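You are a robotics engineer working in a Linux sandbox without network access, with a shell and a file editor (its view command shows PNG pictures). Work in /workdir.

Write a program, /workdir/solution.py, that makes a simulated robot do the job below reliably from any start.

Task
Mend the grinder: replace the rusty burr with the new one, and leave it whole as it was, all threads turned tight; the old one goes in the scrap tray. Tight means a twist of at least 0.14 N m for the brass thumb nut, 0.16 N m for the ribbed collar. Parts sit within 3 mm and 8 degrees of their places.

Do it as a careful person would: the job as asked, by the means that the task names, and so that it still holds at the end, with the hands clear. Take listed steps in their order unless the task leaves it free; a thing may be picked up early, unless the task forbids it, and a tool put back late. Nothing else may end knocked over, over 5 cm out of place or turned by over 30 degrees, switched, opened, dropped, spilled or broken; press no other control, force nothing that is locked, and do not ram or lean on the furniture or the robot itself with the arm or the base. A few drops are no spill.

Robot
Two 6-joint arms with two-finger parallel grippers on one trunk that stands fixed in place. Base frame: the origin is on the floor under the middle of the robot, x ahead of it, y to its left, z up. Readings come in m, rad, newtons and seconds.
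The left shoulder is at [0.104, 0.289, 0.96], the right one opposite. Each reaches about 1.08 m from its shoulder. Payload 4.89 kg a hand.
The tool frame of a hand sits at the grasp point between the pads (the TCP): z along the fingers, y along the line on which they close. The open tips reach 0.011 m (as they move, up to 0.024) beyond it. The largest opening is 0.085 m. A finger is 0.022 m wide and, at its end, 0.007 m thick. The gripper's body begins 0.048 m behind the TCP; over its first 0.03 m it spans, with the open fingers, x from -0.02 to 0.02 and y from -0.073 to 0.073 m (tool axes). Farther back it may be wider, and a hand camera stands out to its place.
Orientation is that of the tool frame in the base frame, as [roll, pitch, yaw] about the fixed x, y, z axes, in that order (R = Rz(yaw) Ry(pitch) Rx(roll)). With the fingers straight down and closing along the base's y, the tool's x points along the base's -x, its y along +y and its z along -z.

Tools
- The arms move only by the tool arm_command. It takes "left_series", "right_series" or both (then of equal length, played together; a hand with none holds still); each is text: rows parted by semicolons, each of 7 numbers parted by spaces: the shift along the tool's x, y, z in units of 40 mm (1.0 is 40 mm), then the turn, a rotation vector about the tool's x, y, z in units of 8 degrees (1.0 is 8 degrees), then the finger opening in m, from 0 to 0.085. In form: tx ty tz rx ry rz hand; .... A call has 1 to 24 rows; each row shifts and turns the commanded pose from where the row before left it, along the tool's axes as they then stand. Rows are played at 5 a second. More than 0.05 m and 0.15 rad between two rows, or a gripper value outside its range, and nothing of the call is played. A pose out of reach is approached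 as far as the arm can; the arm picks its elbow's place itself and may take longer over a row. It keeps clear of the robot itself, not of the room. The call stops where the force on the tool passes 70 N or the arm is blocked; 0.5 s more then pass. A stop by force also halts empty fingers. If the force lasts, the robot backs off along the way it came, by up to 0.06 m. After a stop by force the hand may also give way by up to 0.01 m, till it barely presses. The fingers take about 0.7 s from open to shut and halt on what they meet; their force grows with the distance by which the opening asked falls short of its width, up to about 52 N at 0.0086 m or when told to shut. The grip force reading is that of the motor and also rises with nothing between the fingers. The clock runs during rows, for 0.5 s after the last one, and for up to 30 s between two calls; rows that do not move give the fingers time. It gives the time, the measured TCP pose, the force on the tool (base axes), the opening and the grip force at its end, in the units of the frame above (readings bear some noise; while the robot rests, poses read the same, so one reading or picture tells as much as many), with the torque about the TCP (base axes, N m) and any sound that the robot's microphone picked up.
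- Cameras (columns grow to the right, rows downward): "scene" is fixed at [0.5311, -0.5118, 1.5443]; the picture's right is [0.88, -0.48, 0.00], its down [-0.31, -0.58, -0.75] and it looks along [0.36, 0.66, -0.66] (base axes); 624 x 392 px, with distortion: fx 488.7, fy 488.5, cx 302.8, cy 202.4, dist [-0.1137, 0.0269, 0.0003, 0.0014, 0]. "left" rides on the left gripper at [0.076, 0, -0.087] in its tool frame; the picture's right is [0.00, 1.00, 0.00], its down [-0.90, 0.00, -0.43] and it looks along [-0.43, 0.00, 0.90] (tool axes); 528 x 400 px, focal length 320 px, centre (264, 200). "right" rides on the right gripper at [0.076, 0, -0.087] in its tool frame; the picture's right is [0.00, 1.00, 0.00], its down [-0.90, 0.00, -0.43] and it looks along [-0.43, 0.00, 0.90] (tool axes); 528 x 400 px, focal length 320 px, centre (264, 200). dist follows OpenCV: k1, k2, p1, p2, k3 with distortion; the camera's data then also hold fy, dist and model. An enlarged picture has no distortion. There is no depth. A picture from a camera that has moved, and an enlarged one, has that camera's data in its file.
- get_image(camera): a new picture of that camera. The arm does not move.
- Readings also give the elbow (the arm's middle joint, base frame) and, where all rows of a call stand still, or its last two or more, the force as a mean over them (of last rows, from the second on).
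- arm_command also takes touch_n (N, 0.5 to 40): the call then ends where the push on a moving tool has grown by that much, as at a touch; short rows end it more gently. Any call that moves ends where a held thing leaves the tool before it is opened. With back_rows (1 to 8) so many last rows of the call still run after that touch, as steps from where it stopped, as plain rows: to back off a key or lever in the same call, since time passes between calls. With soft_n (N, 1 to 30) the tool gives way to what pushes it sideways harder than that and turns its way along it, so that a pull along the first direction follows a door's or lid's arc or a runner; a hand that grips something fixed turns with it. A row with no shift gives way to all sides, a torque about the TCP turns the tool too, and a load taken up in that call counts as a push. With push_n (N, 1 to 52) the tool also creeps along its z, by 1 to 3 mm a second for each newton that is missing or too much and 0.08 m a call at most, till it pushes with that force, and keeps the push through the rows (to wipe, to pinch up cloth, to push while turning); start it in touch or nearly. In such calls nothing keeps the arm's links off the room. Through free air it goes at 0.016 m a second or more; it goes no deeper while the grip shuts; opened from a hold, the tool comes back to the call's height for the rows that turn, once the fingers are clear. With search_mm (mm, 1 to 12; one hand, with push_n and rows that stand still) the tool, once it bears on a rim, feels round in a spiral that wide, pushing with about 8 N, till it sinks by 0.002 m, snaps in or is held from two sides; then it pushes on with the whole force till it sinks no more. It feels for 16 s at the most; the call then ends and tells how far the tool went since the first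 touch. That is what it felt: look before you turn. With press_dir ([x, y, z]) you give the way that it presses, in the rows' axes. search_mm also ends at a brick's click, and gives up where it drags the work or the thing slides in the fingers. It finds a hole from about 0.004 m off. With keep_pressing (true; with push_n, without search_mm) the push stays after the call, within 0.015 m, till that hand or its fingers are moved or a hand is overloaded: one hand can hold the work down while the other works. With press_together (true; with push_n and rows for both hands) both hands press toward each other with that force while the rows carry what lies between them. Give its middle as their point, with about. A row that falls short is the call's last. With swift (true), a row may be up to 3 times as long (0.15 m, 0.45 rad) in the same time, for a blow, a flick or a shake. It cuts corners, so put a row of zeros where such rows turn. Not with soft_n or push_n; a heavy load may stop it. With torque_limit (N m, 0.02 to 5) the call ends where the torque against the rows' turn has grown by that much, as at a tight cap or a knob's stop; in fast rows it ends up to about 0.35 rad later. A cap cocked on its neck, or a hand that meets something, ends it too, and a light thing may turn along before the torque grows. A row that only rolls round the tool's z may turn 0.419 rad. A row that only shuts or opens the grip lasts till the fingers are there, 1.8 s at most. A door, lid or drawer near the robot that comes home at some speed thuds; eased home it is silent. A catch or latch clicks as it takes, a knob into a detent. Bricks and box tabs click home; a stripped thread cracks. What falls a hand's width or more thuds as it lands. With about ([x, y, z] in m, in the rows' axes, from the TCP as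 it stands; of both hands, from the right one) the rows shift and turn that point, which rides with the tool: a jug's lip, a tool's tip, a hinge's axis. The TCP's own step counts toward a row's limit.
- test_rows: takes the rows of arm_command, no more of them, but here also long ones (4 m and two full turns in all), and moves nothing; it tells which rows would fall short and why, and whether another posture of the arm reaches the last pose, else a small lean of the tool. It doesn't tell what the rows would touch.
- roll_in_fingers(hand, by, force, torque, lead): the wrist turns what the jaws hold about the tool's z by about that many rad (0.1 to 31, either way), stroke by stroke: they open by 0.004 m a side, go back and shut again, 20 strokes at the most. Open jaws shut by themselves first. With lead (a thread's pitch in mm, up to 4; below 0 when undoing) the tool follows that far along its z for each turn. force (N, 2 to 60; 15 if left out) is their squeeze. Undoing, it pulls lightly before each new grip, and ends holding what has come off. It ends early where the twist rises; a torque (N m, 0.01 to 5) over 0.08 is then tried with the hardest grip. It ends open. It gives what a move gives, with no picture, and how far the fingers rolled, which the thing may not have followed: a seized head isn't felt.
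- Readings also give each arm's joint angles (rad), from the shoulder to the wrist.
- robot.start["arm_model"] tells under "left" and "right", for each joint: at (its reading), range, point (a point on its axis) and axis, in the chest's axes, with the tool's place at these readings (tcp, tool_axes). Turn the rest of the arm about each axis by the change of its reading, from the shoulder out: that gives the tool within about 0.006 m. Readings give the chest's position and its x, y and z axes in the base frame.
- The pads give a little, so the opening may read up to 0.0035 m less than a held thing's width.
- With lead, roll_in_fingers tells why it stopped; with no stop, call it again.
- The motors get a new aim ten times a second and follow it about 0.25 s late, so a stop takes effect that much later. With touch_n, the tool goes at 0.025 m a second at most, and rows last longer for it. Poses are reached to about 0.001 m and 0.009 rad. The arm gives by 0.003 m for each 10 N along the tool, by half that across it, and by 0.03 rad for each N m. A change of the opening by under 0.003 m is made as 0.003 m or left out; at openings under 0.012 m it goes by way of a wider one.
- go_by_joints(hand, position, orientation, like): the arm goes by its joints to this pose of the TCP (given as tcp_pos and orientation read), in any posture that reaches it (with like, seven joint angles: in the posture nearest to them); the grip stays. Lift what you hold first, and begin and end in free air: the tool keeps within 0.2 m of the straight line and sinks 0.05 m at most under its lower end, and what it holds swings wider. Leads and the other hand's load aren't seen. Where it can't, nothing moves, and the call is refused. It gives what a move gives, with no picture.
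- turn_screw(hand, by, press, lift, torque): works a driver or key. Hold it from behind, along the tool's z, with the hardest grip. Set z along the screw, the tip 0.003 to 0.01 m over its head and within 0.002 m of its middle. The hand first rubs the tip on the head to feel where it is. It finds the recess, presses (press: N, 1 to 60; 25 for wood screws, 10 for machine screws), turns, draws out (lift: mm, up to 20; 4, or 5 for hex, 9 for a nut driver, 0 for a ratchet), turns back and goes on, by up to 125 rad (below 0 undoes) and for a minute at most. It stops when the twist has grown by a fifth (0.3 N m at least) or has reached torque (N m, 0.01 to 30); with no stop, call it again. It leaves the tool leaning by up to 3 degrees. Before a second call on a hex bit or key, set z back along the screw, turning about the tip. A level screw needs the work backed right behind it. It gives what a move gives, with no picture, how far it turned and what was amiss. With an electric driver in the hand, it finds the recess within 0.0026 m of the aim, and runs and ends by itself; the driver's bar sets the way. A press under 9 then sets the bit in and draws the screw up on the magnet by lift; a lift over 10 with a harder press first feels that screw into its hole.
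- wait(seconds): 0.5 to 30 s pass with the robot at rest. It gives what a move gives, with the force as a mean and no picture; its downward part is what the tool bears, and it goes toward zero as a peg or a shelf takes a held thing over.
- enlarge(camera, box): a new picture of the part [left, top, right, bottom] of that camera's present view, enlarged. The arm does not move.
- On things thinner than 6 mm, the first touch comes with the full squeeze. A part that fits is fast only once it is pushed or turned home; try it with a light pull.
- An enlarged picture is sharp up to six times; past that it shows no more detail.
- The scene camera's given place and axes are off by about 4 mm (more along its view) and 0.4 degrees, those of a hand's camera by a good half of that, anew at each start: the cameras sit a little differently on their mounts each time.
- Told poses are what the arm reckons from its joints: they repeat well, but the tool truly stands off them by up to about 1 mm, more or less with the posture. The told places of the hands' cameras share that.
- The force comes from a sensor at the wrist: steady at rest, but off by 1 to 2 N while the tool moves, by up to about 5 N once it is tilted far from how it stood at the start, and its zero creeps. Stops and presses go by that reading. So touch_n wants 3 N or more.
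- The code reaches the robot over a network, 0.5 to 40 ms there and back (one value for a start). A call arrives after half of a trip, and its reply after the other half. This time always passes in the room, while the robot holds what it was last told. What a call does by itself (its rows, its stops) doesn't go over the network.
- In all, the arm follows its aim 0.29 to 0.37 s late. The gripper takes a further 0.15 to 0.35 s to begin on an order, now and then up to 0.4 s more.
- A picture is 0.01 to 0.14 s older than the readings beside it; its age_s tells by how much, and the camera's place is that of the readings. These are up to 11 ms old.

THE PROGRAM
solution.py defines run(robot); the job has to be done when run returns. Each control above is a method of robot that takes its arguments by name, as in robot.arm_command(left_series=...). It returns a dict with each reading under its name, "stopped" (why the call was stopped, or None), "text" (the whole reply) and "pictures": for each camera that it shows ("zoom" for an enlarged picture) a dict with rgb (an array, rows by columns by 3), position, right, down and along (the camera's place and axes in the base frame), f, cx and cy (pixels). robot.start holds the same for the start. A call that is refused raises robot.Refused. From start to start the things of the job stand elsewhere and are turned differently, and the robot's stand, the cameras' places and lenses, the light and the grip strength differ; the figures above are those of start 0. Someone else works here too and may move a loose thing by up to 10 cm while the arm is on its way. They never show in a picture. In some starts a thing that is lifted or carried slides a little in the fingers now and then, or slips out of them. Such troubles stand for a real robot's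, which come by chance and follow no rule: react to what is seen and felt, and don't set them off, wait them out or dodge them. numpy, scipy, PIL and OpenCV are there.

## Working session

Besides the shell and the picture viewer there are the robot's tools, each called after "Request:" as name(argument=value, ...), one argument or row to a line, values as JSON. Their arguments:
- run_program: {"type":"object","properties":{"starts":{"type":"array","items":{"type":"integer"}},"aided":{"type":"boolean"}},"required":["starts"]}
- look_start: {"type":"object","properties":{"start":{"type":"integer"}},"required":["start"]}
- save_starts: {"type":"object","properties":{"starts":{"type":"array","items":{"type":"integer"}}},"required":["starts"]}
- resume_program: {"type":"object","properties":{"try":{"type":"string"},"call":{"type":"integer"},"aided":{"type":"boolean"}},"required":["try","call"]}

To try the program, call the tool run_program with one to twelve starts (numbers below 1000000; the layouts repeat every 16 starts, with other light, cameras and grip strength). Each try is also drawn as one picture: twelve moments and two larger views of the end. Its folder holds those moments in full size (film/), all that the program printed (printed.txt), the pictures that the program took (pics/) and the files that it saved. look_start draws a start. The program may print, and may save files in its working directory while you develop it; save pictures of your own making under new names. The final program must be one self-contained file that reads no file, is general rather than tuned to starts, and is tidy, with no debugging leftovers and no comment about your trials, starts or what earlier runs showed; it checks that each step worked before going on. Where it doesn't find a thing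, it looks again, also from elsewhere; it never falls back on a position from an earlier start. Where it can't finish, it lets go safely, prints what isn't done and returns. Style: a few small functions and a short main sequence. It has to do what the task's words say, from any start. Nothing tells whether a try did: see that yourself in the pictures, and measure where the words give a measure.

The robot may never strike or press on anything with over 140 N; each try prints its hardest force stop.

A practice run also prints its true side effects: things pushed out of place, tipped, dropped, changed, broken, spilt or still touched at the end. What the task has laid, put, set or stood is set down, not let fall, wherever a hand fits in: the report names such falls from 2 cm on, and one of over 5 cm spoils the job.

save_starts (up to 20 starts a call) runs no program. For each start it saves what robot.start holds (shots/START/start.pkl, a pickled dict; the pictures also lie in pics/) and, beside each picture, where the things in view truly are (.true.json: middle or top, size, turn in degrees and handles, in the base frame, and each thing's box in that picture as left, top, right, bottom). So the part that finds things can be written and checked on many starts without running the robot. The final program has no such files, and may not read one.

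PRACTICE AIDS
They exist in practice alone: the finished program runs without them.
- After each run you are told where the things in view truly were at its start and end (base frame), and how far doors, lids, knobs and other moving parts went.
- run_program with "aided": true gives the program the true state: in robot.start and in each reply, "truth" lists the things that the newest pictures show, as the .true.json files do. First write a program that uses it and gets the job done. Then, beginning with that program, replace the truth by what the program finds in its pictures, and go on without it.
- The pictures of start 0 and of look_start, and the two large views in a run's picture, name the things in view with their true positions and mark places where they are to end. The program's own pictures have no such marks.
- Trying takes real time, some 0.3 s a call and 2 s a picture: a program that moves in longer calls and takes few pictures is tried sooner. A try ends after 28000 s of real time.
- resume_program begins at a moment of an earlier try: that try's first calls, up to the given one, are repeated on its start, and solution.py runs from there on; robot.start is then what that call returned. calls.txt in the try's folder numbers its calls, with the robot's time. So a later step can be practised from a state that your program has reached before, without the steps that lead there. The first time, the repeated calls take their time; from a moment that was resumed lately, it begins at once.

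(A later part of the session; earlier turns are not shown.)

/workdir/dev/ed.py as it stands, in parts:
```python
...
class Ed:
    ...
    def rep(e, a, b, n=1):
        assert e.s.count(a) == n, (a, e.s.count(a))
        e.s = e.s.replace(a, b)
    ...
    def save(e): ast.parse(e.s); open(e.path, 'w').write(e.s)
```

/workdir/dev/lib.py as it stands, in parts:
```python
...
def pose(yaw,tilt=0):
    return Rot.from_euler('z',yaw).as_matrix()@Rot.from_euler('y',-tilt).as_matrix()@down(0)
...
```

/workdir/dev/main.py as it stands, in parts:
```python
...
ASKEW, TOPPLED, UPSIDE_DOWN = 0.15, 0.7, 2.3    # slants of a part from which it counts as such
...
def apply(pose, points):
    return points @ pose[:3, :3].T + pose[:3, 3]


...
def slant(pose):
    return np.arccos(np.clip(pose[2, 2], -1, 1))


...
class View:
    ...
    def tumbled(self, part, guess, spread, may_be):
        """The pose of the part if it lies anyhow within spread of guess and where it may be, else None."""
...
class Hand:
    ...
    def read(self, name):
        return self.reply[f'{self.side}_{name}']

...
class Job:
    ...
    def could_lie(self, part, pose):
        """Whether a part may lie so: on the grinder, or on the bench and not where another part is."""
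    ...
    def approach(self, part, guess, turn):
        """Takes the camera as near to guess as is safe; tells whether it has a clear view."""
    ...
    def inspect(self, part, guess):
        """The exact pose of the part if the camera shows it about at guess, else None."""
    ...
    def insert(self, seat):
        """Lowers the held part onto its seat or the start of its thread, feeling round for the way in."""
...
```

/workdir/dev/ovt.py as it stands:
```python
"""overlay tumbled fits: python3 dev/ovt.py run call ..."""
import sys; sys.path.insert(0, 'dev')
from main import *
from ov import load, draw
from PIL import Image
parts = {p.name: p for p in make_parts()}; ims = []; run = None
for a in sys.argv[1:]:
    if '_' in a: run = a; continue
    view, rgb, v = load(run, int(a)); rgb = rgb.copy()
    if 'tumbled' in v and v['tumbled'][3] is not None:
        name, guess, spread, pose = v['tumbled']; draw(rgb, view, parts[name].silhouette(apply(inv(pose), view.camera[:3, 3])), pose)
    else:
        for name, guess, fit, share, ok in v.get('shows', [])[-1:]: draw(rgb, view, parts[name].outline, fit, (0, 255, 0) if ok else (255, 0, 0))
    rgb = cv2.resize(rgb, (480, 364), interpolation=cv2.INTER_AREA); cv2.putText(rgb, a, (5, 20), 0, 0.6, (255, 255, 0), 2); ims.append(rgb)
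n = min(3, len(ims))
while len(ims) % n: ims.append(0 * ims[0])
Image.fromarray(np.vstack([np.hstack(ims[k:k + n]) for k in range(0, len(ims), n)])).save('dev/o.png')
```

```bash
cd /workdir; grep -n -A70 "INJECTED" runs/045_start7/log.txt | cut -c1-220 | head -150
```

```text
31:[97 241s] INJECTED DROP ring burr [0.806, 0.3051, 0.9542]
32-[97 241s] !! the ring burr slipped out of the fingers
33-[97 241s] RECOVER holding None [0.806, 0.3051, 0.9542] ff 38.7
34-[101 247s]     no ring burr [806.27 305.15 765.  ] share 0.22
35-[104 252s]     searching 0 ring burr ([0.712, 0.321, 0.76], [0.731, 0.79], 'tilt', 90, 'yaw', -25.0)
36-[110 255s]     no ring burr [814.05 247.39 860.19] share 0.46
37-[111 255s]     no ring burr [814.05 253.79 860.19] share 0.41
38-[115 256s]     no ring burr [811.65 246.59 863.  ] share 0.52
39-[116 256s]     no ring burr [811.65 253.79 863.  ] share 0.49
40-[141 318s]     searching 1 ring burr None
41-[178 380s]     searching 2 ring burr ([0.712, 0.321, 0.76], [0.731, 0.79], 'tilt', 90, 'yaw', -25.0)
42-[211 428s]     tumbled 0.1 ring burr [1019.45  117.93  762.12] tilt 80 axis 13 share 0.55
43-[214 434s]     not tumbled ring burr [1031.45  120.65  764.35]
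44-[216 437s]     not tumbled ring burr [1031.45  120.65  764.35]
45-[221 447s]     searching 3 ring burr ([0.712, 0.321, 0.76], [0.731, 0.79], 'tilt', 90, 'yaw', -25.0)
46-[222 447s]     no ring burr [ 744.45 -133.41  765.  ] share 0.41
47-[227 449s]     no ring burr [822.05 264.99 860.19] share 0.41
48-[228 449s]     no ring burr [817.25 260.19 860.19] share 0.42
49-[232 450s]     no ring burr [820.45 267.39 863.  ] share 0.43
50-[256 498s] !! the ring burr is nowhere to be seen
51-[256 498s] RECOVER holding None [0.8784, 0.4308, 1.1379] ff 0.1
52-[261 506s]     no hopper [677.67 313.55 810.14] share 0.64
53-[263 508s]     no hopper [677.67 313.55 810.14] share 0.64
54-[266 511s]     searching 0 hopper ([0.651, 0.287, 0.775], [0.74, 0.81], 'tilt', 0, 'yaw', 140.0)
55-[267 511s]     sighted hopper [649.97 285.9  810.11] share 0.99
56-[272 515s] located hopper [650.25 286.5  810.33] sl 0.2 share 1.00 vs expected [-27.41 -27.05   0.19] err [-0.75 -0.5   0.33] yaw -146.7 true 140.0 tilt 0  G -112.8
57-[275 518s]   rescue hopper slant 0 -> 0 span 5.0 tool tilt 0 in part 0 spin 0.01
58-[279 526s]   took hopper tilt 0 op 0.0036 ff 47.9
59-[284 535s]   hold hopper in tool [  0.42 -40.     0.37] changed [ 0.   0.  -0.1] turn 0.0 share 0.72 op 0.0036 ff 47.5
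60-[286 538s]   lower gap 0.3 F [0.2, 0.0, 1.9]
61-[291 546s]     no ring burr [806.27 305.15 765.  ] share 0.24
62-[294 552s]     searching 0 ring burr ([0.712, 0.321, 0.76], [0.731, 0.79], 'tilt', 90, 'yaw', -25.0)
63-[305 556s]     no ring burr [810.85 246.59 863.  ] share 0.50
64-[331 607s]     searching 1 ring burr None
65-[346 613s]     tumbled 0.1 ring burr [711.85 319.04 760.84] tilt 92 axis 64 share 0.64
66-[349 619s]     tumbled 0.015 ring burr [711.64 320.56 760.86] tilt 92 axis 64 share 0.50
67-[349 619s] located ring burr [717.03 331.83 760.39] sl 92.2 share 0.50 vs expected [-89.23  26.68  -4.61] err [-0.36 -0.44  0.86] yaw 61.5 true -25.0 tilt 90  G -112.8
68-[352 624s]   rescue ring burr slant 92 -> 92 span 25.0 tool tilt 2 in part 90 spin 0.51
69-[356 633s]   took ring burr tilt 2 op 0.0247 ff 51.9
70-[361 641s]   lower gap 0.3 F [0.5, -0.3, 0.9]
71-[365 645s]     tumbled 0.015 ring burr [657.88 263.45 760.55] tilt 91 axis 64 share 0.77
72-[365 645s] located ring burr [663.35 274.69 760.4 ] sl 90.7 share 0.77 vs expected [ 0.11  0.03 -0.28] err [-0.12 -0.55  0.55] yaw 62.5 true -26.0 tilt 90  G -112.8
73-[369 650s]   rescue ring burr slant 91 -> 19 span 39.0 tool tilt 46 in part 45 spin -0.72
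74-[373 660s] !! the fingers did not close on the ring burr
75-[373 660s] RECOVER holding None [0.6652, 0.2793, 0.7721] ff 51.2
76-[379 668s]     tumbled 0.015 ring burr [657.17 263.89 760.54] tilt 91 axis 63 share 0.74
77-[379 668s] located ring burr [662.75 275.07 760.4 ] sl 90.6 share 0.74 vs expected [-0.59  0.38  0.  ] err [ 0.17 -0.11  0.54] yaw 61.9 true -26.0 tilt 90  G -112.8
78-[383 674s]   rescue ring burr slant 91 -> 19 span 39.0 tool tilt 31 in part 60 spin -0.88
79-[387 684s] !! the fingers did not close on the ring burr
80-[387 684s] RECOVER holding None [0.6628, 0.277, 0.7742] ff 50.9
81-[391 690s]     tumbled 0.015 ring burr [657.95 263.57 760.51] tilt 91 axis 63 share 0.72
82-[391 690s] located ring burr [663.6  274.72 760.4 ] sl 90.5 share 0.72 vs expected [ 0.85 -0.35  0.  ] err [-0.05 -0.43  0.51] yaw 61.9 true -27.0 tilt 90  G -112.8
83-[395 695s]   rescue ring burr slant 91 -> 19 span 39.0 tool tilt 16 in part 75 spin 2.13
84-[399 706s] !! the fingers did not close on the ring burr
85-[399 706s] RECOVER holding None [0.6626, 0.2734, 0.776] ff 51.4
86-[403 713s]     tumbled 0.015 ring burr [656.9  263.67 760.55] tilt 91 axis 63 share 0.76
87-[403 713s] located ring burr [662.58 274.81 760.4 ] sl 90.7 share 0.76 vs expected [-1.02  0.08 -0.  ] err [-0.1  -0.33  0.55] yaw 61.3 true -27.0 tilt 90  G -112.8
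88-[407 719s]   rescue ring burr slant 91 -> 19 span 39.0 tool tilt 31 in part 60 spin -0.87
89-[411 729s] !! the fingers did not close on the ring burr
90-[411 729s] RECOVER holding None [0.6623, 0.2769, 0.7739] ff 51.1
91-[415 735s]     tumbled 0.015 ring burr [656.91 263.98 760.52] tilt 91 axis 62 share 0.71
92-[415 735s] located ring burr [662.69 275.06 760.4 ] sl 90.5 share 0.71 vs expected [0.11 0.25 0.  ] err [-0.09 -0.02  0.52] yaw 61.2 true -27.0 tilt 90  G -112.8
93-[419 741s]   rescue ring burr slant 91 -> 19 span 39.0 tool tilt 16 in part 75 spin 2.14
94-[423 753s] !! the fingers did not close on the ring burr
95-[423 753s] RECOVER holding None [0.6607, 0.2739, 0.776] ff 51.1
96-[427 759s]     tumbled 0.015 ring burr [655.32 264.67 760.58] tilt 91 axis 62 share 0.79
97-[427 759s] located ring burr [661.23 275.69 760.4 ] sl 90.8 share 0.79 vs expected [-1.46  0.63 -0.  ] err [ 0.32 -0.33  0.58] yaw 60.6 true -28.0 tilt 90  G -112.6
98-[431 765s]   rescue ring burr slant 91 -> 19 span 39.0 tool tilt 31 in part 60 spin -0.85
99-[435 775s] !! the fingers did not close on the ring burr
100-[435 775s] RECOVER holding None [0.6607, 0.2782, 0.7742] ff 51.5
101-[439 781s]     tumbled 0.015 ring burr [656.95 263.97 760.48] tilt 90 axis 61 share 0.77
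```

View /workdir/runs/045_start7/film.png

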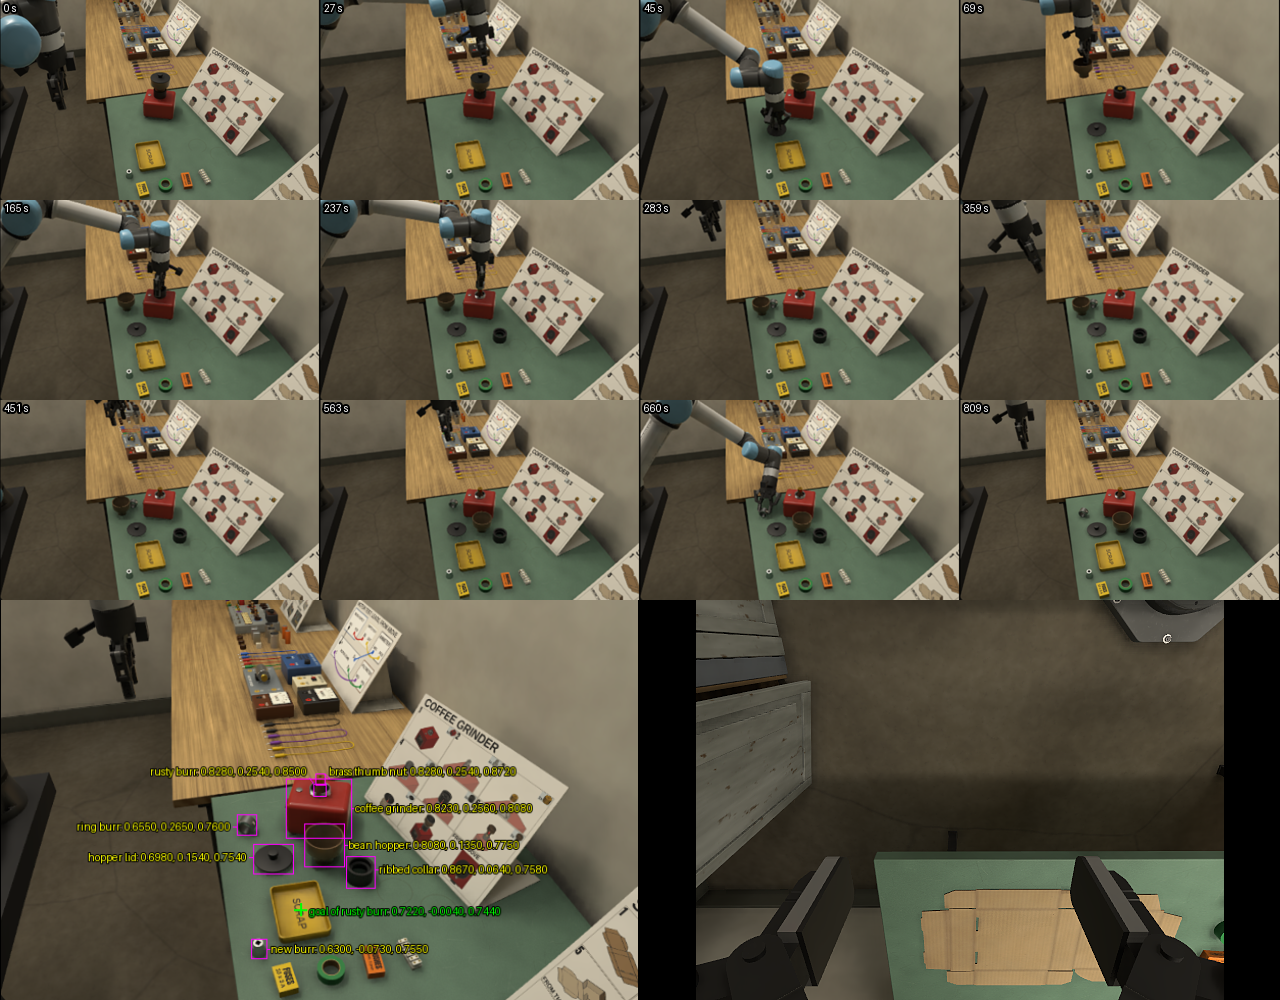

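```bash
cd /workdir; ls runs/045_start7; sed -n 368,376p runs/045_start7/calls.txt | cut -c1-400; ls runs/045_start7/pics | tail -30 | head -12; python3 dev/ovt.py runs/045_start7 365 379 391
```

```text
calls.txt
film
film.png
log.txt
pics
printed.txt
solution.py
views.pkl
368 650.5 s arm_command
369 650.5 s get_image
370 654.0 s arm_command
371 655.6 s arm_command
372 658.3 s arm_command
373 660.3 s arm_command
374 661.8 s arm_command
375 662.7 s arm_command
376 664.0 s arm_command
401_zoom.json
401_zoom.png
405_left.json
405_left.png
416_zoom.json
416_zoom.png
420_left.json
420_left.png
428_zoom.json
428_zoom.png
433_left.json
433_left.pngTraceback (most recent call last):
  File "/workdir/dev/ovt.py", line 9, in <module>
    view, rgb, v = load(run, int(a)); rgb = rgb.copy()
                   ~~~~^^^^^^^^^^^^^
  File "/workdir/dev/ov.py", line 7, in load
    run = glob.glob(f'runs/{run}')[0]
          ~~~~~~~~~~~~~~~~~~~~~~~~^^^
IndexError: list index out of range
```

```bash
cd /workdir; python3 dev/ovt.py 045_start7 365 379 391 349
```

```text
(no output)
```

View /workdir/dev/o.png

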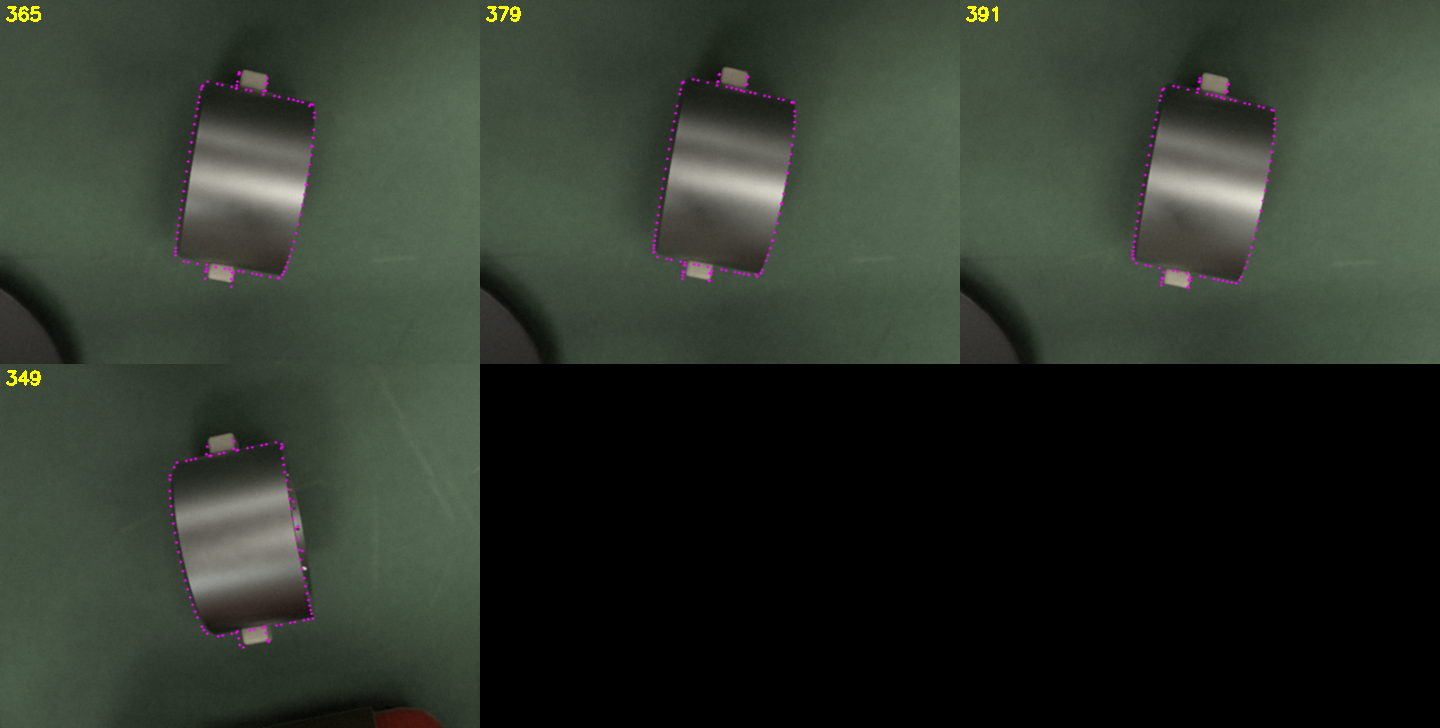

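```bash
cd /workdir; for s in 1 2 6; do echo == $s; grep -n -B8 -A12 -E "did not close|met something" runs/045_start$s/log.txt | cut -c1-210; done; echo; grep -n -A12 INJECTED runs/045_start5/log.txt | cut -c1-200
```

```text
== 1
67-[200 566s]   hold new burr in tool [ 0.22 -0.   10.76] changed [0.   0.   4.33] turn 0.0 share 0.73 op 0.0168 ff 40.6
68-[202 569s]   lower gap 25.0 F [-0.3, -0.5, 0.4]
69-[203 577s]   STOP stopped in row 6 (left hand): it sank and bears again, or is held from two sides; the commanded pose is now the measured one
70-[203 577s]   press 8 off [ 0.83 -0.59 -1.87] F [-0.3, 0.0, 0.6] it sank and bears again, or is held from two sides; the commanded pose
71-[204 579s]   press 3 off [ 0.83 -0.59 -1.87] F [-0.6, 0.3, 2.6] 
72-[208 583s] located new burr [853.42 270.95 866.74] sl 0.2 share 0.94 vs expected [-0.73  0.17  2.03] err [-0.58 -0.05  1.74] yaw -173.0 true -173.0 tilt 0 SEATED G -82.8
73-[208 583s] ===== mount thumb nut
74-[211 586s] located thumb nut [873.5  511.61 755.19] sl 0.3 share 0.98 vs expected [0.24 0.03 0.08] err [ 0.5  -0.39  1.19] yaw -48.4 true -50.0 tilt 0  G -82.8
75:[214 593s] !! the fingers did not close on the thumb nut
76-[214 593s] RECOVER holding None [0.8738, 0.5116, 0.7657] ff 33.1
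77-[218 597s]     no thumb nut [873.5  511.61 755.19] share 0.31
78-[220 598s]     no thumb nut [873.5  511.61 755.19] share 0.23
79-[224 604s]     searching 0 thumb nut None
80-[239 610s]     searching 1 thumb nut ([0.964, 0.479, 0.747], [0.74, 0.754], 'tilt', 0, 'yaw', -56.0)
81-[240 610s]     sighted thumb nut [962.39 480.47 755.92] share 1.00
82-[245 615s] located thumb nut [964.15 479.16 755.26] sl 0.3 share 0.99 vs expected [ 90.65 -32.45   0.07] err [0.15 0.16 1.26] yaw -48.4 true -56.0 tilt 0  G -82.8
83-[248 621s]   took thumb nut tilt 0 op 0.0208 ff 40.4
84-[251 625s] located new burr [853.63 270.87 866.64] sl 0.2 share 0.93 vs expected [ 0.21 -0.08 -0.09] err [-0.37 -0.13  1.64] yaw -173.0 true -173.0 tilt 0 SEATED G -82.8
85-[254 628s]   hold thumb nut in tool [ 0.11  0.   10.54] changed [0.   0.   0.19] turn 0.0 share 0.87 op 0.0208 ff 40.8
86-[256 630s]   lower gap -0.9 F [-0.6, 0.3, 1.0]
87-[257 632s]   press 3 off [-0.08  0.25 -0.94] F [-0.8, 0.3, 2.4] 
== 2
56-[158 512s]     sighted rusty burr [820.31 -40.85 865.55] share 0.95
57-[160 515s] located rusty burr [819.91 -39.31 865.73] sl 0.1 share 0.79 vs expected [-3.7  11.68 95.73] err [-0.09 -0.31  0.73] yaw 177.2 true -93.0 tilt 0  G -94.0
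58-[163 522s]   took rusty burr tilt 0 op 0.0168 ff 37.8
59-[169 530s]   hold rusty burr in tool [ 0.13 -0.   10.87] changed [0.   0.   0.13] turn 0.0 share 0.75 op 0.0168 ff 37.9
60-[171 533s]   lower gap 0.2 F [0.3, 0.8, 1.5]
61-[175 537s] located rusty burr [ 938.7  -201.3   774.64] sl 0.2 share 0.72 vs expected [-0.7  -0.11  0.44] err [-0.3  -0.3   0.64] yaw -134.8 true -45.0 tilt 0  G -94.0
62-[175 537s] ===== mount new burr
63-[179 541s] located new burr [956.56 -78.84 770.91] sl 0.1 share 1.00 vs expected [-0.01 -0.08  0.29] err [-0.44  0.16  0.91] yaw -158.9 true 21.0 tilt 0  G -94.0
64:[182 546s] !! the fingers did not close on the new burr
65-[182 546s] RECOVER holding None [0.9525, -0.0808, 0.7833] ff 29.4
66-[186 550s]     no new burr [956.56 -78.84 770.91] share 0.35
67-[188 552s]     no new burr [956.56 -78.84 770.91] share 0.34
68-[192 558s]     searching 0 new burr ([1.017, -0.032, 0.755], [0.74, 0.77], 'tilt', 0, 'yaw', 32.0)
69-[194 558s]     no new burr [ 943.1  -205.68  770.  ] share 0.94
70-[199 560s]     no new burr [759.9   -0.08 866.04] share 0.51
71-[203 561s]     no new burr [728.7    1.52 868.  ] share 0.43
72-[205 561s]     no new burr [855.9  -36.88 868.  ] share 0.41
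73-[207 564s]     searching 1 new burr ([1.017, -0.032, 0.755], [0.74, 0.77], 'tilt', 0, 'yaw', 32.0)
74-[208 564s]     sighted new burr [1015.31  -34.41  770.75] share 1.00
75-[209 564s]     no new burr [ 939.1  -205.68  770.  ] share 0.98
76-[213 568s] located new burr [1015.94  -32.06  770.83] sl 0.1 share 1.00 vs expected [59.39 46.78 -0.08] err [-1.06 -0.06  0.83] yaw -147.9 true 32.0 tilt 0  G -94.0
== 6
13-[36 39s]     no lid [690.82 208.24 748.5 ] share 0.18
14-[38 41s]     no lid [690.82 208.24 748.5 ] share 0.08
15-[41 45s]     searching 0 lid ([0.724, 0.235, 0.946], [0.92, 0.971], 'tilt', 13, 'yaw', -134.0)
16-[47 47s]     sighted lid [727.83 237.16 933.47] share 0.57
17-[48 47s]     sighted lid [728.6  237.34 932.87] share 0.58
18-[49 47s]     no lid [712.51 213.93 935.87] share 0.55
19-[51 50s]     no lid [727.83 237.16 933.47] share 0.42
20-[53 52s] located lid [728.11 237.77 931.22] sl 1.3 share 0.60 vs expected [ 37.29  29.53 182.72] err [  4.2    2.75 -19.02] yaw -136.8 true -134.0 tilt 13  G -136.8
21:[55 56s] !! the fingers met something on their way to the lid
22-[55 56s] RECOVER holding None [0.7283, 0.2376, 0.967] ff 0.0
23-[59 60s] located lid [724.59 235.11 938.13] sl 5.7 share 0.63 vs expected [-3.53 -2.67  6.9 ] err [ -0.71  -1.19 -12.1 ] yaw -136.8 true -135.0 tilt 9  G -136.8
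24-[63 68s]   took lid tilt 6 op 0.0223 ff 42.9
25-[68 75s]   hold lid in tool [ 0.1 -0.  27. ] changed [-0.   0.  -1.3] turn 0.0 share 0.80 op 0.0223 ff 43.1
26-[70 78s]   lower gap 0.9 F [-0.5, -0.3, 1.0]
27-[74 82s] located lid [619.02 149.06 748.88] sl 0.3 share 1.00 vs expected [ 0.93  1.01 -0.51] err [  0.02   0.06 -19.12] yaw -68.4 true -65.0 tilt 0  G -136.8
28-[74 82s] ===== put_aside hopper
29-[80 90s] located hopper [727.09 236.9  934.24] sl 0.1 share 0.99 vs expected [-0.62 -1.03  0.24] err [-0.91 -0.1   0.24] yaw -136.8 true -137.0 tilt 0 SEATED G -136.8
30-[84 98s]   took hopper tilt 0 op 0.0036 ff 38.8
31-[89 104s]   hold hopper in tool [ -0.94 -40.    -0.24] changed [0.   0.   0.29] turn 0.0 share 0.69 op 0.0036 ff 38.6
32-[91 107s]   lower gap -0.4 F [-0.3, -0.3, 1.6]
33-[95 110s] located hopper [616.31 327.99 810.39] sl 0.2 share 1.00 vs expected [-1.45  0.5   0.77] err [-0.69 -0.01  0.39] yaw -136.4 true -138.0 tilt 0  G -136.8

16:[53 67s] INJECTED DROP hopper [0.7839, 0.2001, 0.9989]
17-[53 67s] !! the hopper slipped out of the fingers
18-[53 67s] RECOVER holding None [0.7839, 0.2001, 0.9989] ff 30.7
19-[54 68s]   SOUND ['heard: thud']
20-[57 71s]     no hopper [773.17 161.57 810.  ] share 0.15
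21-[59 73s]     no hopper [773.17 161.57 810.  ] share 0.12
22-[62 77s]     searching 0 hopper ([0.079, 0.287, 0.035], [-0.022, 0.093], 'tilt', 63, 'yaw', -56.0)
23-[63 77s]     no hopper [677.1  23.2 810. ] share 0.42
24-[99 123s]     searching 1 hopper ([0.079, 0.287, 0.035], [-0.022, 0.093], 'tilt', 63, 'yaw', -56.0)
25-[135 168s]     searching 2 hopper ([0.079, 0.287, 0.035], [-0.022, 0.093], 'tilt', 63, 'yaw', -56.0)
26-[169 218s]     searching 3 hopper ([0.079, 0.287, 0.035], [-0.022, 0.093], 'tilt', 63, 'yaw', -56.0)
27-[203 262s] !! the hopper is nowhere to be seen
28-[203 262s] RECOVER holding None [0.8361, 0.3035, 1.1374] ff 0.0
```

```bash
cd /workdir; cat dev/ed.py; awk 'length > 120 {print FILENAME": "FNR": "length}' dev/main.py; awk 'length > 120' dev/main.py
```

```text
import re, ast
class Ed:
    def __init__(e, path='dev/main.py'): e.path = path; e.s = open(path).read()
    def rep(e, a, b, n=1):
        assert e.s.count(a) == n, (a, e.s.count(a))
        e.s = e.s.replace(a, b)
    def span(e, name):
        node = ast.parse(e.s)
        for part in name.split('.'): node = next(n for n in node.body if getattr(n, 'name', None) == part)
        return node.lineno - 1 - len(node.decorator_list), node.end_lineno
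    def get(e, name):
        a, b = e.span(name); return '\n'.join(e.s.split('\n')[a:b])
    def put(e, name, new):
        a, b = e.span(name); L = e.s.split('\n')
        e.s = '\n'.join(L[:a] + (new.strip('\n').split('\n') if new else []) + L[b + (0 if new else 1):])
    def after(e, name, new):
        e.put(name, e.get(name) + ('\n\n' if '.' in name else '\n\n\n') + new.strip('\n'))
    def save(e): ast.parse(e.s); open(e.path, 'w').write(e.s)
dev/main.py: 102: 121
dev/main.py: 389: 121
dev/main.py: 781: 122
dev/main.py: 811: 123
dev/main.py: 827: 121
dev/main.py: 883: 121
dev/main.py: 926: 123
    hues: tuple = ((0.6, 0.68), (1.9, 1.5))     # the least and the most of its red to its blue, and its green to its red
        fits = [(score * share, pose) for score, pose, share, contrast in fits if share > max(least, 0.9 - contrast / 2)]
                yield hand.look(guess, 0.1 + part.size).tumbled(part, guess, 0.1, lambda pose: self.could_lie(part, pose))
            lying = view.tumbled(part, guess, 0.015, lambda pose: pose[:3, 2] @ axis > 0.75 and self.could_lie(part, pose))
        looks = (self.inspect(part, guess) for guess in guesses for turn in (0, 0.4) if self.approach(part, guess, turn))
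        """The cost of the easiest hold that serves to take the part and to put it at one of the goals, and that hold."""
                if cost < least and all(room[norm(places - tip, axis=1).argmin()] > 0 for tip in apply(spot @ hold, tips)):
```

```bash
cd /workdir; cat > dev/p46.py <<'EOF'
import sys; sys.path.insert(0, 'dev')
from ed import Ed
e = Ed()
e.rep("""    hues: tuple = ((0.6, 0.68), (1.9, 1.5))     # the least and the most of its red to its blue, and its green to its red
""", """    hues: tuple = ((0.6, 0.68), (1.9, 1.5))     # the least and the most of (red / blue, green / red)
""")
e.rep("""    key: np.ndarray = None      # the edges that show how it is turned
""", """    key: np.ndarray = None      # the edges that show how it is turned
    lugs: float = 0.0           # how much wider it is across its lugs
""")
e.rep("width=0.039, depth=0.008, ways=2, key=lug)", "width=0.039, depth=0.008, ways=2, key=lug, lugs=0.009)")
e.rep("if stage == 2 and part.ways == 2:       # its lugs may point anywhere", "if stage == 2 and part.lugs:        # they may point anywhere")
e.rep("""        fits = [(score * share, pose) for score, pose, share, contrast in fits if share > max(least, 0.9 - contrast / 2)]
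""", """        fits = [(score * share, pose) for score, pose, share, contrast in fits
                if share > max(least, 0.9 - contrast / 2)]
""")
e.rep("part, guess, 0.1, lambda pose: self.could_lie(part, pose))", "part, guess, 0.1, partial(self.could_lie, part))")
e.rep("""            lying = view.tumbled(part, guess, 0.015, lambda pose: pose[:3, 2] @ axis > 0.75 and self.could_lie(part, pose))
""", """            lying = view.tumbled(part, guess, 0.015,
                                 lambda pose: pose[:3, 2] @ axis > 0.75 and self.could_lie(part, pose))
""")
e.rep("""        looks = (self.inspect(part, guess) for guess in guesses for turn in (0, 0.4) if self.approach(part, guess, turn))
""", """        looks = (self.inspect(part, guess) for guess in guesses for turn in (0, 0.4)
                 if self.approach(part, guess, turn))
""")
e.rep('''"""The cost of the easiest hold that serves to take the part and to put it at one of the goals, and that hold."""''',
      '''"""The easiest hold that serves to take the part and to put it at one of the goals, after its cost."""''')
e.rep("""                if cost < least and all(room[norm(places - tip, axis=1).argmin()] > 0 for tip in apply(spot @ hold, tips)):
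""", """                if cost < least and all(is_bare(tip) for tip in apply(spot @ hold, tips)):
""")
e.rep('''        """A place on the bench for a part held in this way: roomy, clear of the hand and near the grinder."""
        places, room = self.room
''', '''        """A place on the bench for a part held in this way: roomy, clear of the hand and near the grinder."""
        def is_bare(point):
            return room[norm(places - point, axis=1).argmin()] > 0

        places, room = self.room
''')
e.rep("""        if abs(hand.read('opening') - part.span) > 0.003:
""", """        if not -0.003 < hand.read('opening') - part.span < 0.003 + part.lugs * (slant(part.pose) > TOPPLED):
""")
e.rep('''"""Lifts away what may overhang a lost part, or checks the things round one that was not reached."""''',
      '''"""Lifts away what may hide a lost part, or checks the things round one that was not reached."""''')
e.rep("if lost and part.fallen and other.radius > 1.5 * other.profile[-1, 0]:", "if lost and part.fallen and min(other.radius, other.height) > 1.4 * part.radius:")
e.save()
EOF
python3 dev/p46.py; awk 'length > 120' dev/main.py; cat dev/main.py dev/hook.py > solution.py; sed -n 355,365p runs/045_start7/calls.txt;  grep -n -E "INJECTED|nowhere|=====" runs/045_start3/log.txt
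```

```text
355 631.2 s arm_command
356 632.7 s arm_command
357 634.6 s arm_command
358 635.9 s arm_command
359 638.0 s arm_command
360 639.1 s arm_command
361 640.8 s arm_command
362 642.1 s arm_command
363 643.0 s arm_command
364 644.6 s arm_command
365 644.7 s enlarge
7:[20 21s] ===== put_aside lid
13:[40 48s] ===== put_aside hopper
16:[52 66s] INJECTED DROP hopper [0.6682, 0.069, 0.9988]
32:[97 110s] ===== put_aside collar
37:[111 235s] INJECTED DROP collar [0.6504, 0.032, 0.9666]
47:[132 281s] ===== put_aside ring burr
51:[145 302s] INJECTED DROP ring burr [0.6903, 0.0256, 0.9537]
59:[192 372s] ===== put_aside thumb nut
65:[206 588s] INJECTED DROP thumb nut [0.6811, 0.0273, 0.9406]
77:[363 805s] !! the thumb nut is nowhere to be seen
91:[540 1056s] !! the thumb nut is nowhere to be seen
126:[879 1529s] !! the thumb nut is nowhere to be seen
```

```bash
cd /workdir; cat dev/main.py dev/hook.py dev/inject2.py > solution.py; cp dev/main.py dev/main_046.py
```

```text
(no output)
```

Request:
run_program(
  starts=[3,7,8,9,10,11,12,13,14,15],
  aided=true,
)

```text
start 3: the program ran to its end; ended at 1316 s after 527 calls; force stops 0; side effects: none; picture: runs/046_start3/film.png
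truly, at the start (base frame, m): coffee grinder middle [0.646, 0.035, 0.808], turned -115.0 degrees; new burr middle [0.785, 0.119, 0.755], turned 25.0 degrees; bean hopper middle [0.651, 0.032, 0.899], turned -115.0 degrees; hopper lid middle [0.651, 0.032, 0.941], turned -115.0 degrees; ribbed collar middle [0.651, 0.032, 0.857], turned -115.0 degrees; scrap top [0.79, -0.15, 0.744], turned -90.0 degrees
truly, at the end (base frame, m): coffee grinder middle [0.646, 0.035, 0.808], turned -115.0 degrees; bean hopper middle [0.651, 0.033, 0.899], turned 81.0 degrees; hopper lid middle [0.65, 0.033, 0.941], turned -115.0 degrees; ribbed collar middle [0.651, 0.032, 0.858], turned 38.0 degrees; rusty burr middle [0.79, -0.15, 0.759], turned -135.0 degrees; scrap top [0.79, -0.15, 0.744], turned -90.0 degrees
truly, parts that move: spares box lid flap turns from 90 (shut) to 0 (open) degrees: 0 at the start, 0 to 0 on the way, 0 at the end; spares box left lid wing turns from 90 (shut) to 0 (open) degrees: 0 at the start, 0 to 0 on the way, 0 at the end; spares box lid turns from 90 (shut) to 0 (open) degrees: 0 at the start, 0 to 0 on the way, 0 at the end; spares box right lid wing turns from 90 (shut) to 0 (open) degrees: 0 at the start, 0 to 0 on the way, 0 at the end
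7 drops 7 slips [525] The grinder is mended.

start 7: the program ran to its end; ended at 1156 s after 710 calls; force stops 0; side effects: none; picture: runs/046_start7/film.png
truly, at the start (base frame, m): coffee grinder middle [0.823, 0.256, 0.808], turned -112.0 degrees; new burr middle [0.63, -0.073, 0.755], turned 139.0 degrees; bean hopper middle [0.828, 0.254, 0.899], turned -112.0 degrees; hopper lid middle [0.828, 0.254, 0.941], turned -112.0 degrees; ribbed collar middle [0.828, 0.254, 0.857], turned -112.0 degrees; scrap top [0.722, -0.004, 0.744], turned -92.0 degrees; yellow carton middle [0.665, -0.145, 0.749], turned -86.0 degrees; scrap tray middle [0.722, -0.004, 0.751], turned -92.0 degrees
truly, at the end (base frame, m): coffee grinder middle [0.823, 0.256, 0.808], turned -112.0 degrees; new burr middle [0.63, -0.073, 0.755], turned 139.0 degrees; ring burr middle [0.636, 0.502, 0.763], turned -115.0 degrees; bean hopper middle [0.809, 0.134, 0.775], turned -78.0 degrees; hopper lid middle [0.699, 0.154, 0.754], turned -44.0 degrees; brass thumb nut middle [0.828, 0.254, 0.872], turned -112.0 degrees; ribbed collar middle [0.868, 0.063, 0.758], turned -112.0 degrees; rusty burr middle [0.828, 0.254, 0.85], turned -112.0 degrees; scrap top [0.722, -0.004, 0.744], turned -92.0 degrees
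truly, parts that move: spares box lid flap turns from 90 (shut) to 0 (open) degrees: 0 at the start, 0 to 0 on the way, 0 at the end; spares box left lid wing turns from 90 (shut) to 0 (open) degrees: 0 at the start, 0 to 0 on the way, 0 at the end; spares box lid turns from 90 (shut) to 0 (open) degrees: 0 at the start, 0 to 0 on the way, 0 at the end; spares box right lid wing turns from 90 (shut) to 0 (open) degrees: 0 at the start, 0 to 0 on the way, 0 at the end; spares box left back ear turns from 90 (shut) to 0 (open) degrees: 0 at the start, 0 to 0 on the way, 0 at the end
1 drops 1 slips [332] the ring burr is nowhere to be seen | [521] the ring burr is nowhere to be seen | [707] the ring burr is nowhere to be seen | [709] Stopped: giving up on the ring burr. Not done: take off the ring burr,

start 8: the program ran to its end; ended at 1159 s after 436 calls; force stops 0; side effects: none; picture: runs/046_start8/film.png
truly, at the start (base frame, m): coffee grinder middle [0.909, 0.181, 0.808], turned -139.0 degrees; new burr middle [0.765, 0.08, 0.755], turned 9.0 degrees; bean hopper middle [0.912, 0.177, 0.899], turned -139.0 degrees; hopper lid middle [0.912, 0.177, 0.941], turned -139.0 degrees; ribbed collar middle [0.912, 0.177, 0.857], turned -139.0 degrees; scrap top [0.864, -0.084, 0.744], turned -152.0 degrees; yellow plug middle [0.836, 0.465, 0.746], turned -90.0 degrees; yellow plug middle [0.836, 0.505, 0.746], turned -90.0 degrees; purple plug middle [0.836, 0.54, 0.746], turned -90.0 degrees
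truly, at the end (base frame, m): coffee grinder middle [0.909, 0.181, 0.808], turned -139.0 degrees; bean hopper middle [0.912, 0.177, 0.899], turned 82.0 degrees; hopper lid middle [0.912, 0.177, 0.941], turned -140.0 degrees; ribbed collar middle [0.912, 0.177, 0.858], turned 11.0 degrees; rusty burr middle [0.865, -0.082, 0.759], turned -153.0 degrees; scrap top [0.864, -0.084, 0.744], turned -152.0 degrees
truly, parts that move: spares box lid flap turns from 90 (shut) to 0 (open) degrees: 0 at the start, 0 to 0 on the way, 0 at the end; spares box left lid wing turns from 90 (shut) to 0 (open) degrees: 0 at the start, 0 to 0 on the way, 0 at the end; spares box lid turns from 90 (shut) to 0 (open) degrees: 0 at the start, 0 to 0 on the way, 0 at the end; spares box right lid wing turns from 90 (shut) to 0 (open) degrees: 0 at the start, 0 to 0 on the way, 0 at the end
5 drops 5 slips [238] the fingers did not close on the thumb nut | [434] The grinder is mended.

start 9: the program ran to its end; ended at 1183 s after 435 calls; force stops 0; side effects: none; picture: runs/046_start9/film.png
truly, at the start (base frame, m): coffee grinder middle [0.845, 0.178, 0.808], turned -63.0 degrees; new burr middle [0.821, -0.022, 0.755], turned -157.0 degrees; bean hopper middle [0.85, 0.18, 0.899], turned -63.0 degrees; hopper lid middle [0.85, 0.18, 0.941], turned -63.0 degrees; ribbed collar middle [0.85, 0.18, 0.857], turned -63.0 degrees; scrap top [0.969, -0.035, 0.744], turned 28.0 degrees
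truly, at the end (base frame, m): coffee grinder middle [0.845, 0.178, 0.808], turned -63.0 degrees; bean hopper middle [0.849, 0.18, 0.899], turned 138.0 degrees; hopper lid middle [0.85, 0.18, 0.941], turned -63.0 degrees; ribbed collar middle [0.85, 0.18, 0.858], turned 78.0 degrees; rusty burr middle [0.967, -0.034, 0.759], turned -62.0 degrees; scrap top [0.969, -0.035, 0.744], turned 28.0 degrees
truly, parts that move: spares box lid flap turns from 90 (shut) to 0 (open) degrees: 0 at the start, 0 to 0 on the way, 0 at the end; spares box left lid wing turns from 90 (shut) to 0 (open) degrees: 0 at the start, 0 to 0 on the way, 0 at the end; spares box lid turns from 90 (shut) to 0 (open) degrees: 0 at the start, 0 to 0 on the way, 0 at the end; spares box right lid wing turns from 90 (shut) to 0 (open) degrees: 0 at the start, 0 to 0 on the way, 0 at the end
6 drops 6 slips [433] The grinder is mended.

start 10: the program ran to its end; ended at 1478 s after 763 calls; force stops 0; side effects: cg worn was dropped, not set down; picture: runs/046_start10/film.png
truly, at the start (base frame, m): coffee grinder middle [0.707, 0.072, 0.808], turned -38.0 degrees; new burr middle [0.887, -0.046, 0.755], turned -64.0 degrees; bean hopper middle [0.71, 0.076, 0.899], turned -38.0 degrees; hopper lid middle [0.71, 0.076, 0.941], turned -38.0 degrees; ribbed collar middle [0.71, 0.076, 0.857], turned -38.0 degrees; scrap top [0.84, -0.15, 0.744], turned -90.0 degrees; yellow carton middle [0.665, -0.295, 0.749], turned -86.0 degrees; green tape roll middle [0.747, -0.295, 0.749], turned -90.0 degrees; yellow plug middle [0.786, 0.415, 0.746], turned -90.0 degrees; yellow plug middle [0.786, 0.455, 0.746], turned -90.0 degrees; purple plug middle [0.786, 0.49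, 0.746], turned -90.0 degrees; orange carton middle [0.825, -0.295, 0.749], turned -96.0 degrees; scrap tray middle [0.84, -0.15, 0.751], turned -90.0 degrees; purple plug middle [0.786, 0.53, 0.746], turned -90.0 degrees; black plug middle [0.786, 0.564, 0.746], turned -90.0 degrees; spares box lid flap middle [0.78, -0.415, 0.741], turned to 0.0 degrees (shut 90.0, open 0.0)
truly, at the end (base frame, m): coffee grinder middle [0.707, 0.072, 0.808], turned -38.0 degrees; new burr middle [0.887, -0.046, 0.755], turned -64.0 degrees; ring burr middle [0.561, 0.346, 0.752], turned -38.0 degrees; bean hopper middle [0.679, 0.376, 0.775], turned -5.0 degrees; hopper lid middle [0.671, -0.124, 0.754], turned -38.0 degrees; brass thumb nut middle [0.85, 0.204, 0.747], turned 135.0 degrees; ribbed collar middle [0.94, 0.176, 0.758], turned -38.0 degrees; rusty burr middle [0.764, 0.02, 0.755], turned 41.0 degrees; scrap top [0.84, -0.15, 0.744], turned -90.0 degrees
truly, parts that move: spares box lid flap turns from 90 (shut) to 0 (open) degrees: 0 at the start, 0 to 0 on the way, 0 at the end; spares box left lid wing turns from 90 (shut) to 0 (open) degrees: 0 at the start, 0 to 0 on the way, 0 at the end; spares box lid turns from 90 (shut) to 0 (open) degrees: 0 at the start, 0 to 0 on the way, 0 at the end; spares box right lid wing turns from 90 (shut) to 0 (open) degrees: 0 at the start, 0 to 0 on the way, 0 at the end
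3 drops 3 slips [383] the rusty burr is nowhere to be seen | [583] the rusty burr is nowhere to be seen | [760] the rusty burr is nowhere to be seen | [762] Stopped: giving up on the rusty burr. Not done: scrap the rusty burr,

start 11: the program ran to its end; ended at 1088 s after 375 calls; force stops 0; side effects: none; picture: runs/046_start11/film.png
truly, at the start (base frame, m): coffee grinder middle [0.754, 0.138, 0.808], turned -70.0 degrees; new burr middle [0.702, 0.014, 0.755], turned 65.0 degrees; bean hopper middle [0.759, 0.139, 0.899], turned -70.0 degrees; hopper lid middle [0.759, 0.139, 0.941], turned -70.0 degrees; ribbed collar middle [0.759, 0.139, 0.857], turned -70.0 degrees; scrap top [0.79, -0.05, 0.744], turned -90.0 degrees; yellow plug middle [0.736, 0.515, 0.746], turned -90.0 degrees
truly, at the end (base frame, m): coffee grinder middle [0.754, 0.138, 0.808], turned -70.0 degrees; new burr middle [0.759, 0.14, 0.85], turned 110.0 degrees; ring burr middle [0.758, 0.139, 0.847], turned -70.0 degrees; bean hopper middle [0.758, 0.14, 0.899], turned -65.0 degrees; hopper lid middle [0.623, 0.268, 0.754], turned 161.0 degrees; brass thumb nut middle [0.759, 0.139, 0.872], turned 47.0 degrees; ribbed collar middle [0.759, 0.139, 0.858], turned -69.0 degrees; rusty burr middle [0.789, -0.049, 0.759], turned -90.0 degrees; scrap top [0.79, -0.05, 0.744], turned -90.0 degrees
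truly, parts that move: spares box lid flap turns from 90 (shut) to 0 (open) degrees: 0 at the start, 0 to 0 on the way, 0 at the end; spares box lid turns from 90 (shut) to 0 (open) degrees: 0 at the start, 0 to 0 on the way, 0 at the end; spares box left lid wing turns from 90 (shut) to 0 (open) degrees: 0 at the start, 0 to 0 on the way, 0 at the end; spares box right lid wing turns from 90 (shut) to 0 (open) degrees: 0 at the start, 0 to 0 on the way, 0 at the end
3 drops 3 slips [315] the fingers met something on their way to the lid | [321] the fingers met something on their way to the lid | [327] the fingers met something on their way to the lid | ... | [369] the fingers met something on their way to the lid | [373] Stopped: giving up on the lid. Not done: fit the lid, check the scrap

start 12: the program ran to its end; ended at 776 s after 350 calls; force stops 0; side effects: none; picture: runs/046_start12/film.png
truly, at the start (base frame, m): coffee grinder middle [0.804, 0.193, 0.808], turned -100.0 degrees; new burr middle [0.715, -0.043, 0.755], turned -92.0 degrees; bean hopper middle [0.809, 0.193, 0.899], turned -100.0 degrees; hopper lid middle [0.809, 0.193, 0.941], turned -100.0 degrees; ribbed collar middle [0.809, 0.193, 0.857], turned -100.0 degrees; scrap top [0.854, -0.055, 0.744], turned 177.0 degrees
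truly, at the end (base frame, m): coffee grinder middle [0.804, 0.193, 0.808], turned -100.0 degrees; new burr middle [0.716, -0.045, 0.755], turned -92.0 degrees; ring burr middle [0.779, 0.053, 0.752], turned -32.0 degrees; bean hopper middle [0.696, 0.279, 0.775], turned 71.0 degrees; hopper lid middle [0.677, -0.003, 0.754], turned -58.0 degrees; brass thumb nut middle [0.845, 0.257, 0.75], turned 96.0 degrees; ribbed collar middle [0.748, 0.472, 0.758], turned -66.0 degrees; rusty burr middle [0.809, 0.192, 0.85], turned -100.0 degrees; scrap top [0.855, -0.058, 0.744], turned 178.0 degrees
truly, parts that move: spares box lid flap turns from 90 (shut) to 0 (open) degrees: 0 at the start, 0 to 0 on the way, 0 at the end; spares box left lid wing turns from 90 (shut) to 0 (open) degrees: 0 at the start, 0 to 0 on the way, 0 at the end; spares box lid turns from 90 (shut) to 0 (open) degrees: 0 at the start, 0 to 0 on the way, 0 at the end; spares box right lid wing turns from 90 (shut) to 0 (open) degrees: 0 at the start, 0 to 0 on the way, 0 at the end
2 drops 3 slips [279] the fingers cannot get at the thumb nut | [287] the fingers cannot get at the thumb nut | [295] the fingers cannot get at the thumb nut | ... | [343] the fingers cannot get at the thumb nut | [348] Stopped: giving up on the thumb nut. Not done: take off the thumb nut,

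start 13: the program ran to its end; ended at 1180 s after 441 calls; force stops 0; side effects: none; picture: runs/046_start13/film.png
truly, at the start (base frame, m): coffee grinder middle [0.851, 0.075, 0.808], turned -87.0 degrees; new burr middle [0.686, -0.175, 0.755], turned 118.0 degrees; bean hopper middle [0.856, 0.076, 0.899], turned -87.0 degrees; hopper lid middle [0.856, 0.076, 0.941], turned -87.0 degrees; ribbed collar middle [0.856, 0.076, 0.857], turned -87.0 degrees; scrap top [0.657, 0.075, 0.744], turned 162.0 degrees; yellow carton middle [0.615, -0.245, 0.749], turned -86.0 degrees; green tape roll middle [0.697, -0.245, 0.749], turned -90.0 degrees
truly, at the end (base frame, m): coffee grinder middle [0.851, 0.075, 0.808], turned -87.0 degrees; bean hopper middle [0.856, 0.076, 0.899], turned -89.0 degrees; hopper lid middle [0.855, 0.076, 0.941], turned -88.0 degrees; ribbed collar middle [0.856, 0.076, 0.858], turned -24.0 degrees; rusty burr middle [0.655, 0.077, 0.759], turned -106.0 degrees; scrap top [0.657, 0.075, 0.744], turned 162.0 degrees
truly, parts that move: spares box lid flap turns from 90 (shut) to 0 (open) degrees: 0 at the start, 0 to 0 on the way, 0 at the end; spares box lid turns from 90 (shut) to 0 (open) degrees: 0 at the start, 0 to 0 on the way, 0 at the end; spares box left lid wing turns from 90 (shut) to 0 (open) degrees: 0 at the start, 0 to 0 on the way, 0 at the end; spares box right lid wing turns from 90 (shut) to 0 (open) degrees: 0 at the start, 0 to 0 on the way, 0 at the end; spares box back wall turns from 90 (shut) to 0 (open) degrees: -0 at the start, -0 to -0 on the way, -0 at the end
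4 drops 4 slips [439] The grinder is mended.

start 14: the program ran to its end; ended at 1397 s after 561 calls; force stops 0; side effects: none; picture: runs/046_start14/film.png
truly, at the start (base frame, m): coffee grinder middle [0.891, 0.253, 0.808], turned -34.0 degrees; new burr middle [0.769, 0.205, 0.755], turned -162.0 degrees; bean hopper middle [0.893, 0.258, 0.899], turned -34.0 degrees; hopper lid middle [0.893, 0.258, 0.941], turned -34.0 degrees; ribbed collar middle [0.893, 0.258, 0.857], turned -34.0 degrees; scrap top [0.89, 0.0, 0.744], turned -90.0 degrees
truly, at the end (base frame, m): coffee grinder middle [0.891, 0.253, 0.808], turned -34.0 degrees; bean hopper middle [0.893, 0.258, 0.899], turned -34.0 degrees; hopper lid middle [0.893, 0.258, 0.941], turned -34.0 degrees; ribbed collar middle [0.893, 0.258, 0.858], turned 120.0 degrees; rusty burr middle [0.889, -0.002, 0.759], turned -45.0 degrees; scrap top [0.89, 0.0, 0.744], turned -90.0 degrees
truly, parts that move: spares box lid flap turns from 90 (shut) to 0 (open) degrees: 0 at the start, 0 to 0 on the way, 0 at the end; spares box left lid wing turns from 90 (shut) to 0 (open) degrees: 0 at the start, 0 to 0 on the way, 0 at the end; spares box right lid wing turns from 90 (shut) to 0 (open) degrees: 0 at the start, 0 to 0 on the way, 0 at the end; spares box lid turns from 90 (shut) to 0 (open) degrees: 0 at the start, 0 to 0 on the way, 0 at the end
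4 drops 4 slips [296] the thumb nut is nowhere to be seen | [559] The grinder is mended.

start 15: the program ran to its end; ended at 615 s after 486 calls; force stops 0; side effects: none; picture: runs/046_start15/film.png
truly, at the start (base frame, m): coffee grinder middle [0.852, 0.154, 0.808], turned -158.0 degrees; new burr middle [0.736, 0.096, 0.755], turned -40.0 degrees; bean hopper middle [0.854, 0.15, 0.899], turned -158.0 degrees; hopper lid middle [0.854, 0.15, 0.941], turned -158.0 degrees; ribbed collar middle [0.854, 0.15, 0.857], turned -158.0 degrees; scrap top [0.818, -0.05, 0.744], turned 75.0 degrees
truly, at the end (base frame, m): coffee grinder middle [0.852, 0.154, 0.808], turned -158.0 degrees; new burr middle [0.736, 0.096, 0.755], turned -40.0 degrees; bean hopper middle [0.854, 0.15, 0.899], turned -158.0 degrees; hopper lid middle [0.673, 0.653, 0.754], turned -123.0 degrees; ribbed collar middle [0.854, 0.15, 0.857], turned -158.0 degrees; scrap top [0.818, -0.05, 0.744], turned 75.0 degrees
1 drops 1 slips [183] the lid is nowhere to be seen | [333] the lid is nowhere to be seen | [483] the lid is nowhere to be seen | [485] Stopped: giving up on the lid. Not done: take off the lid, take off th
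```

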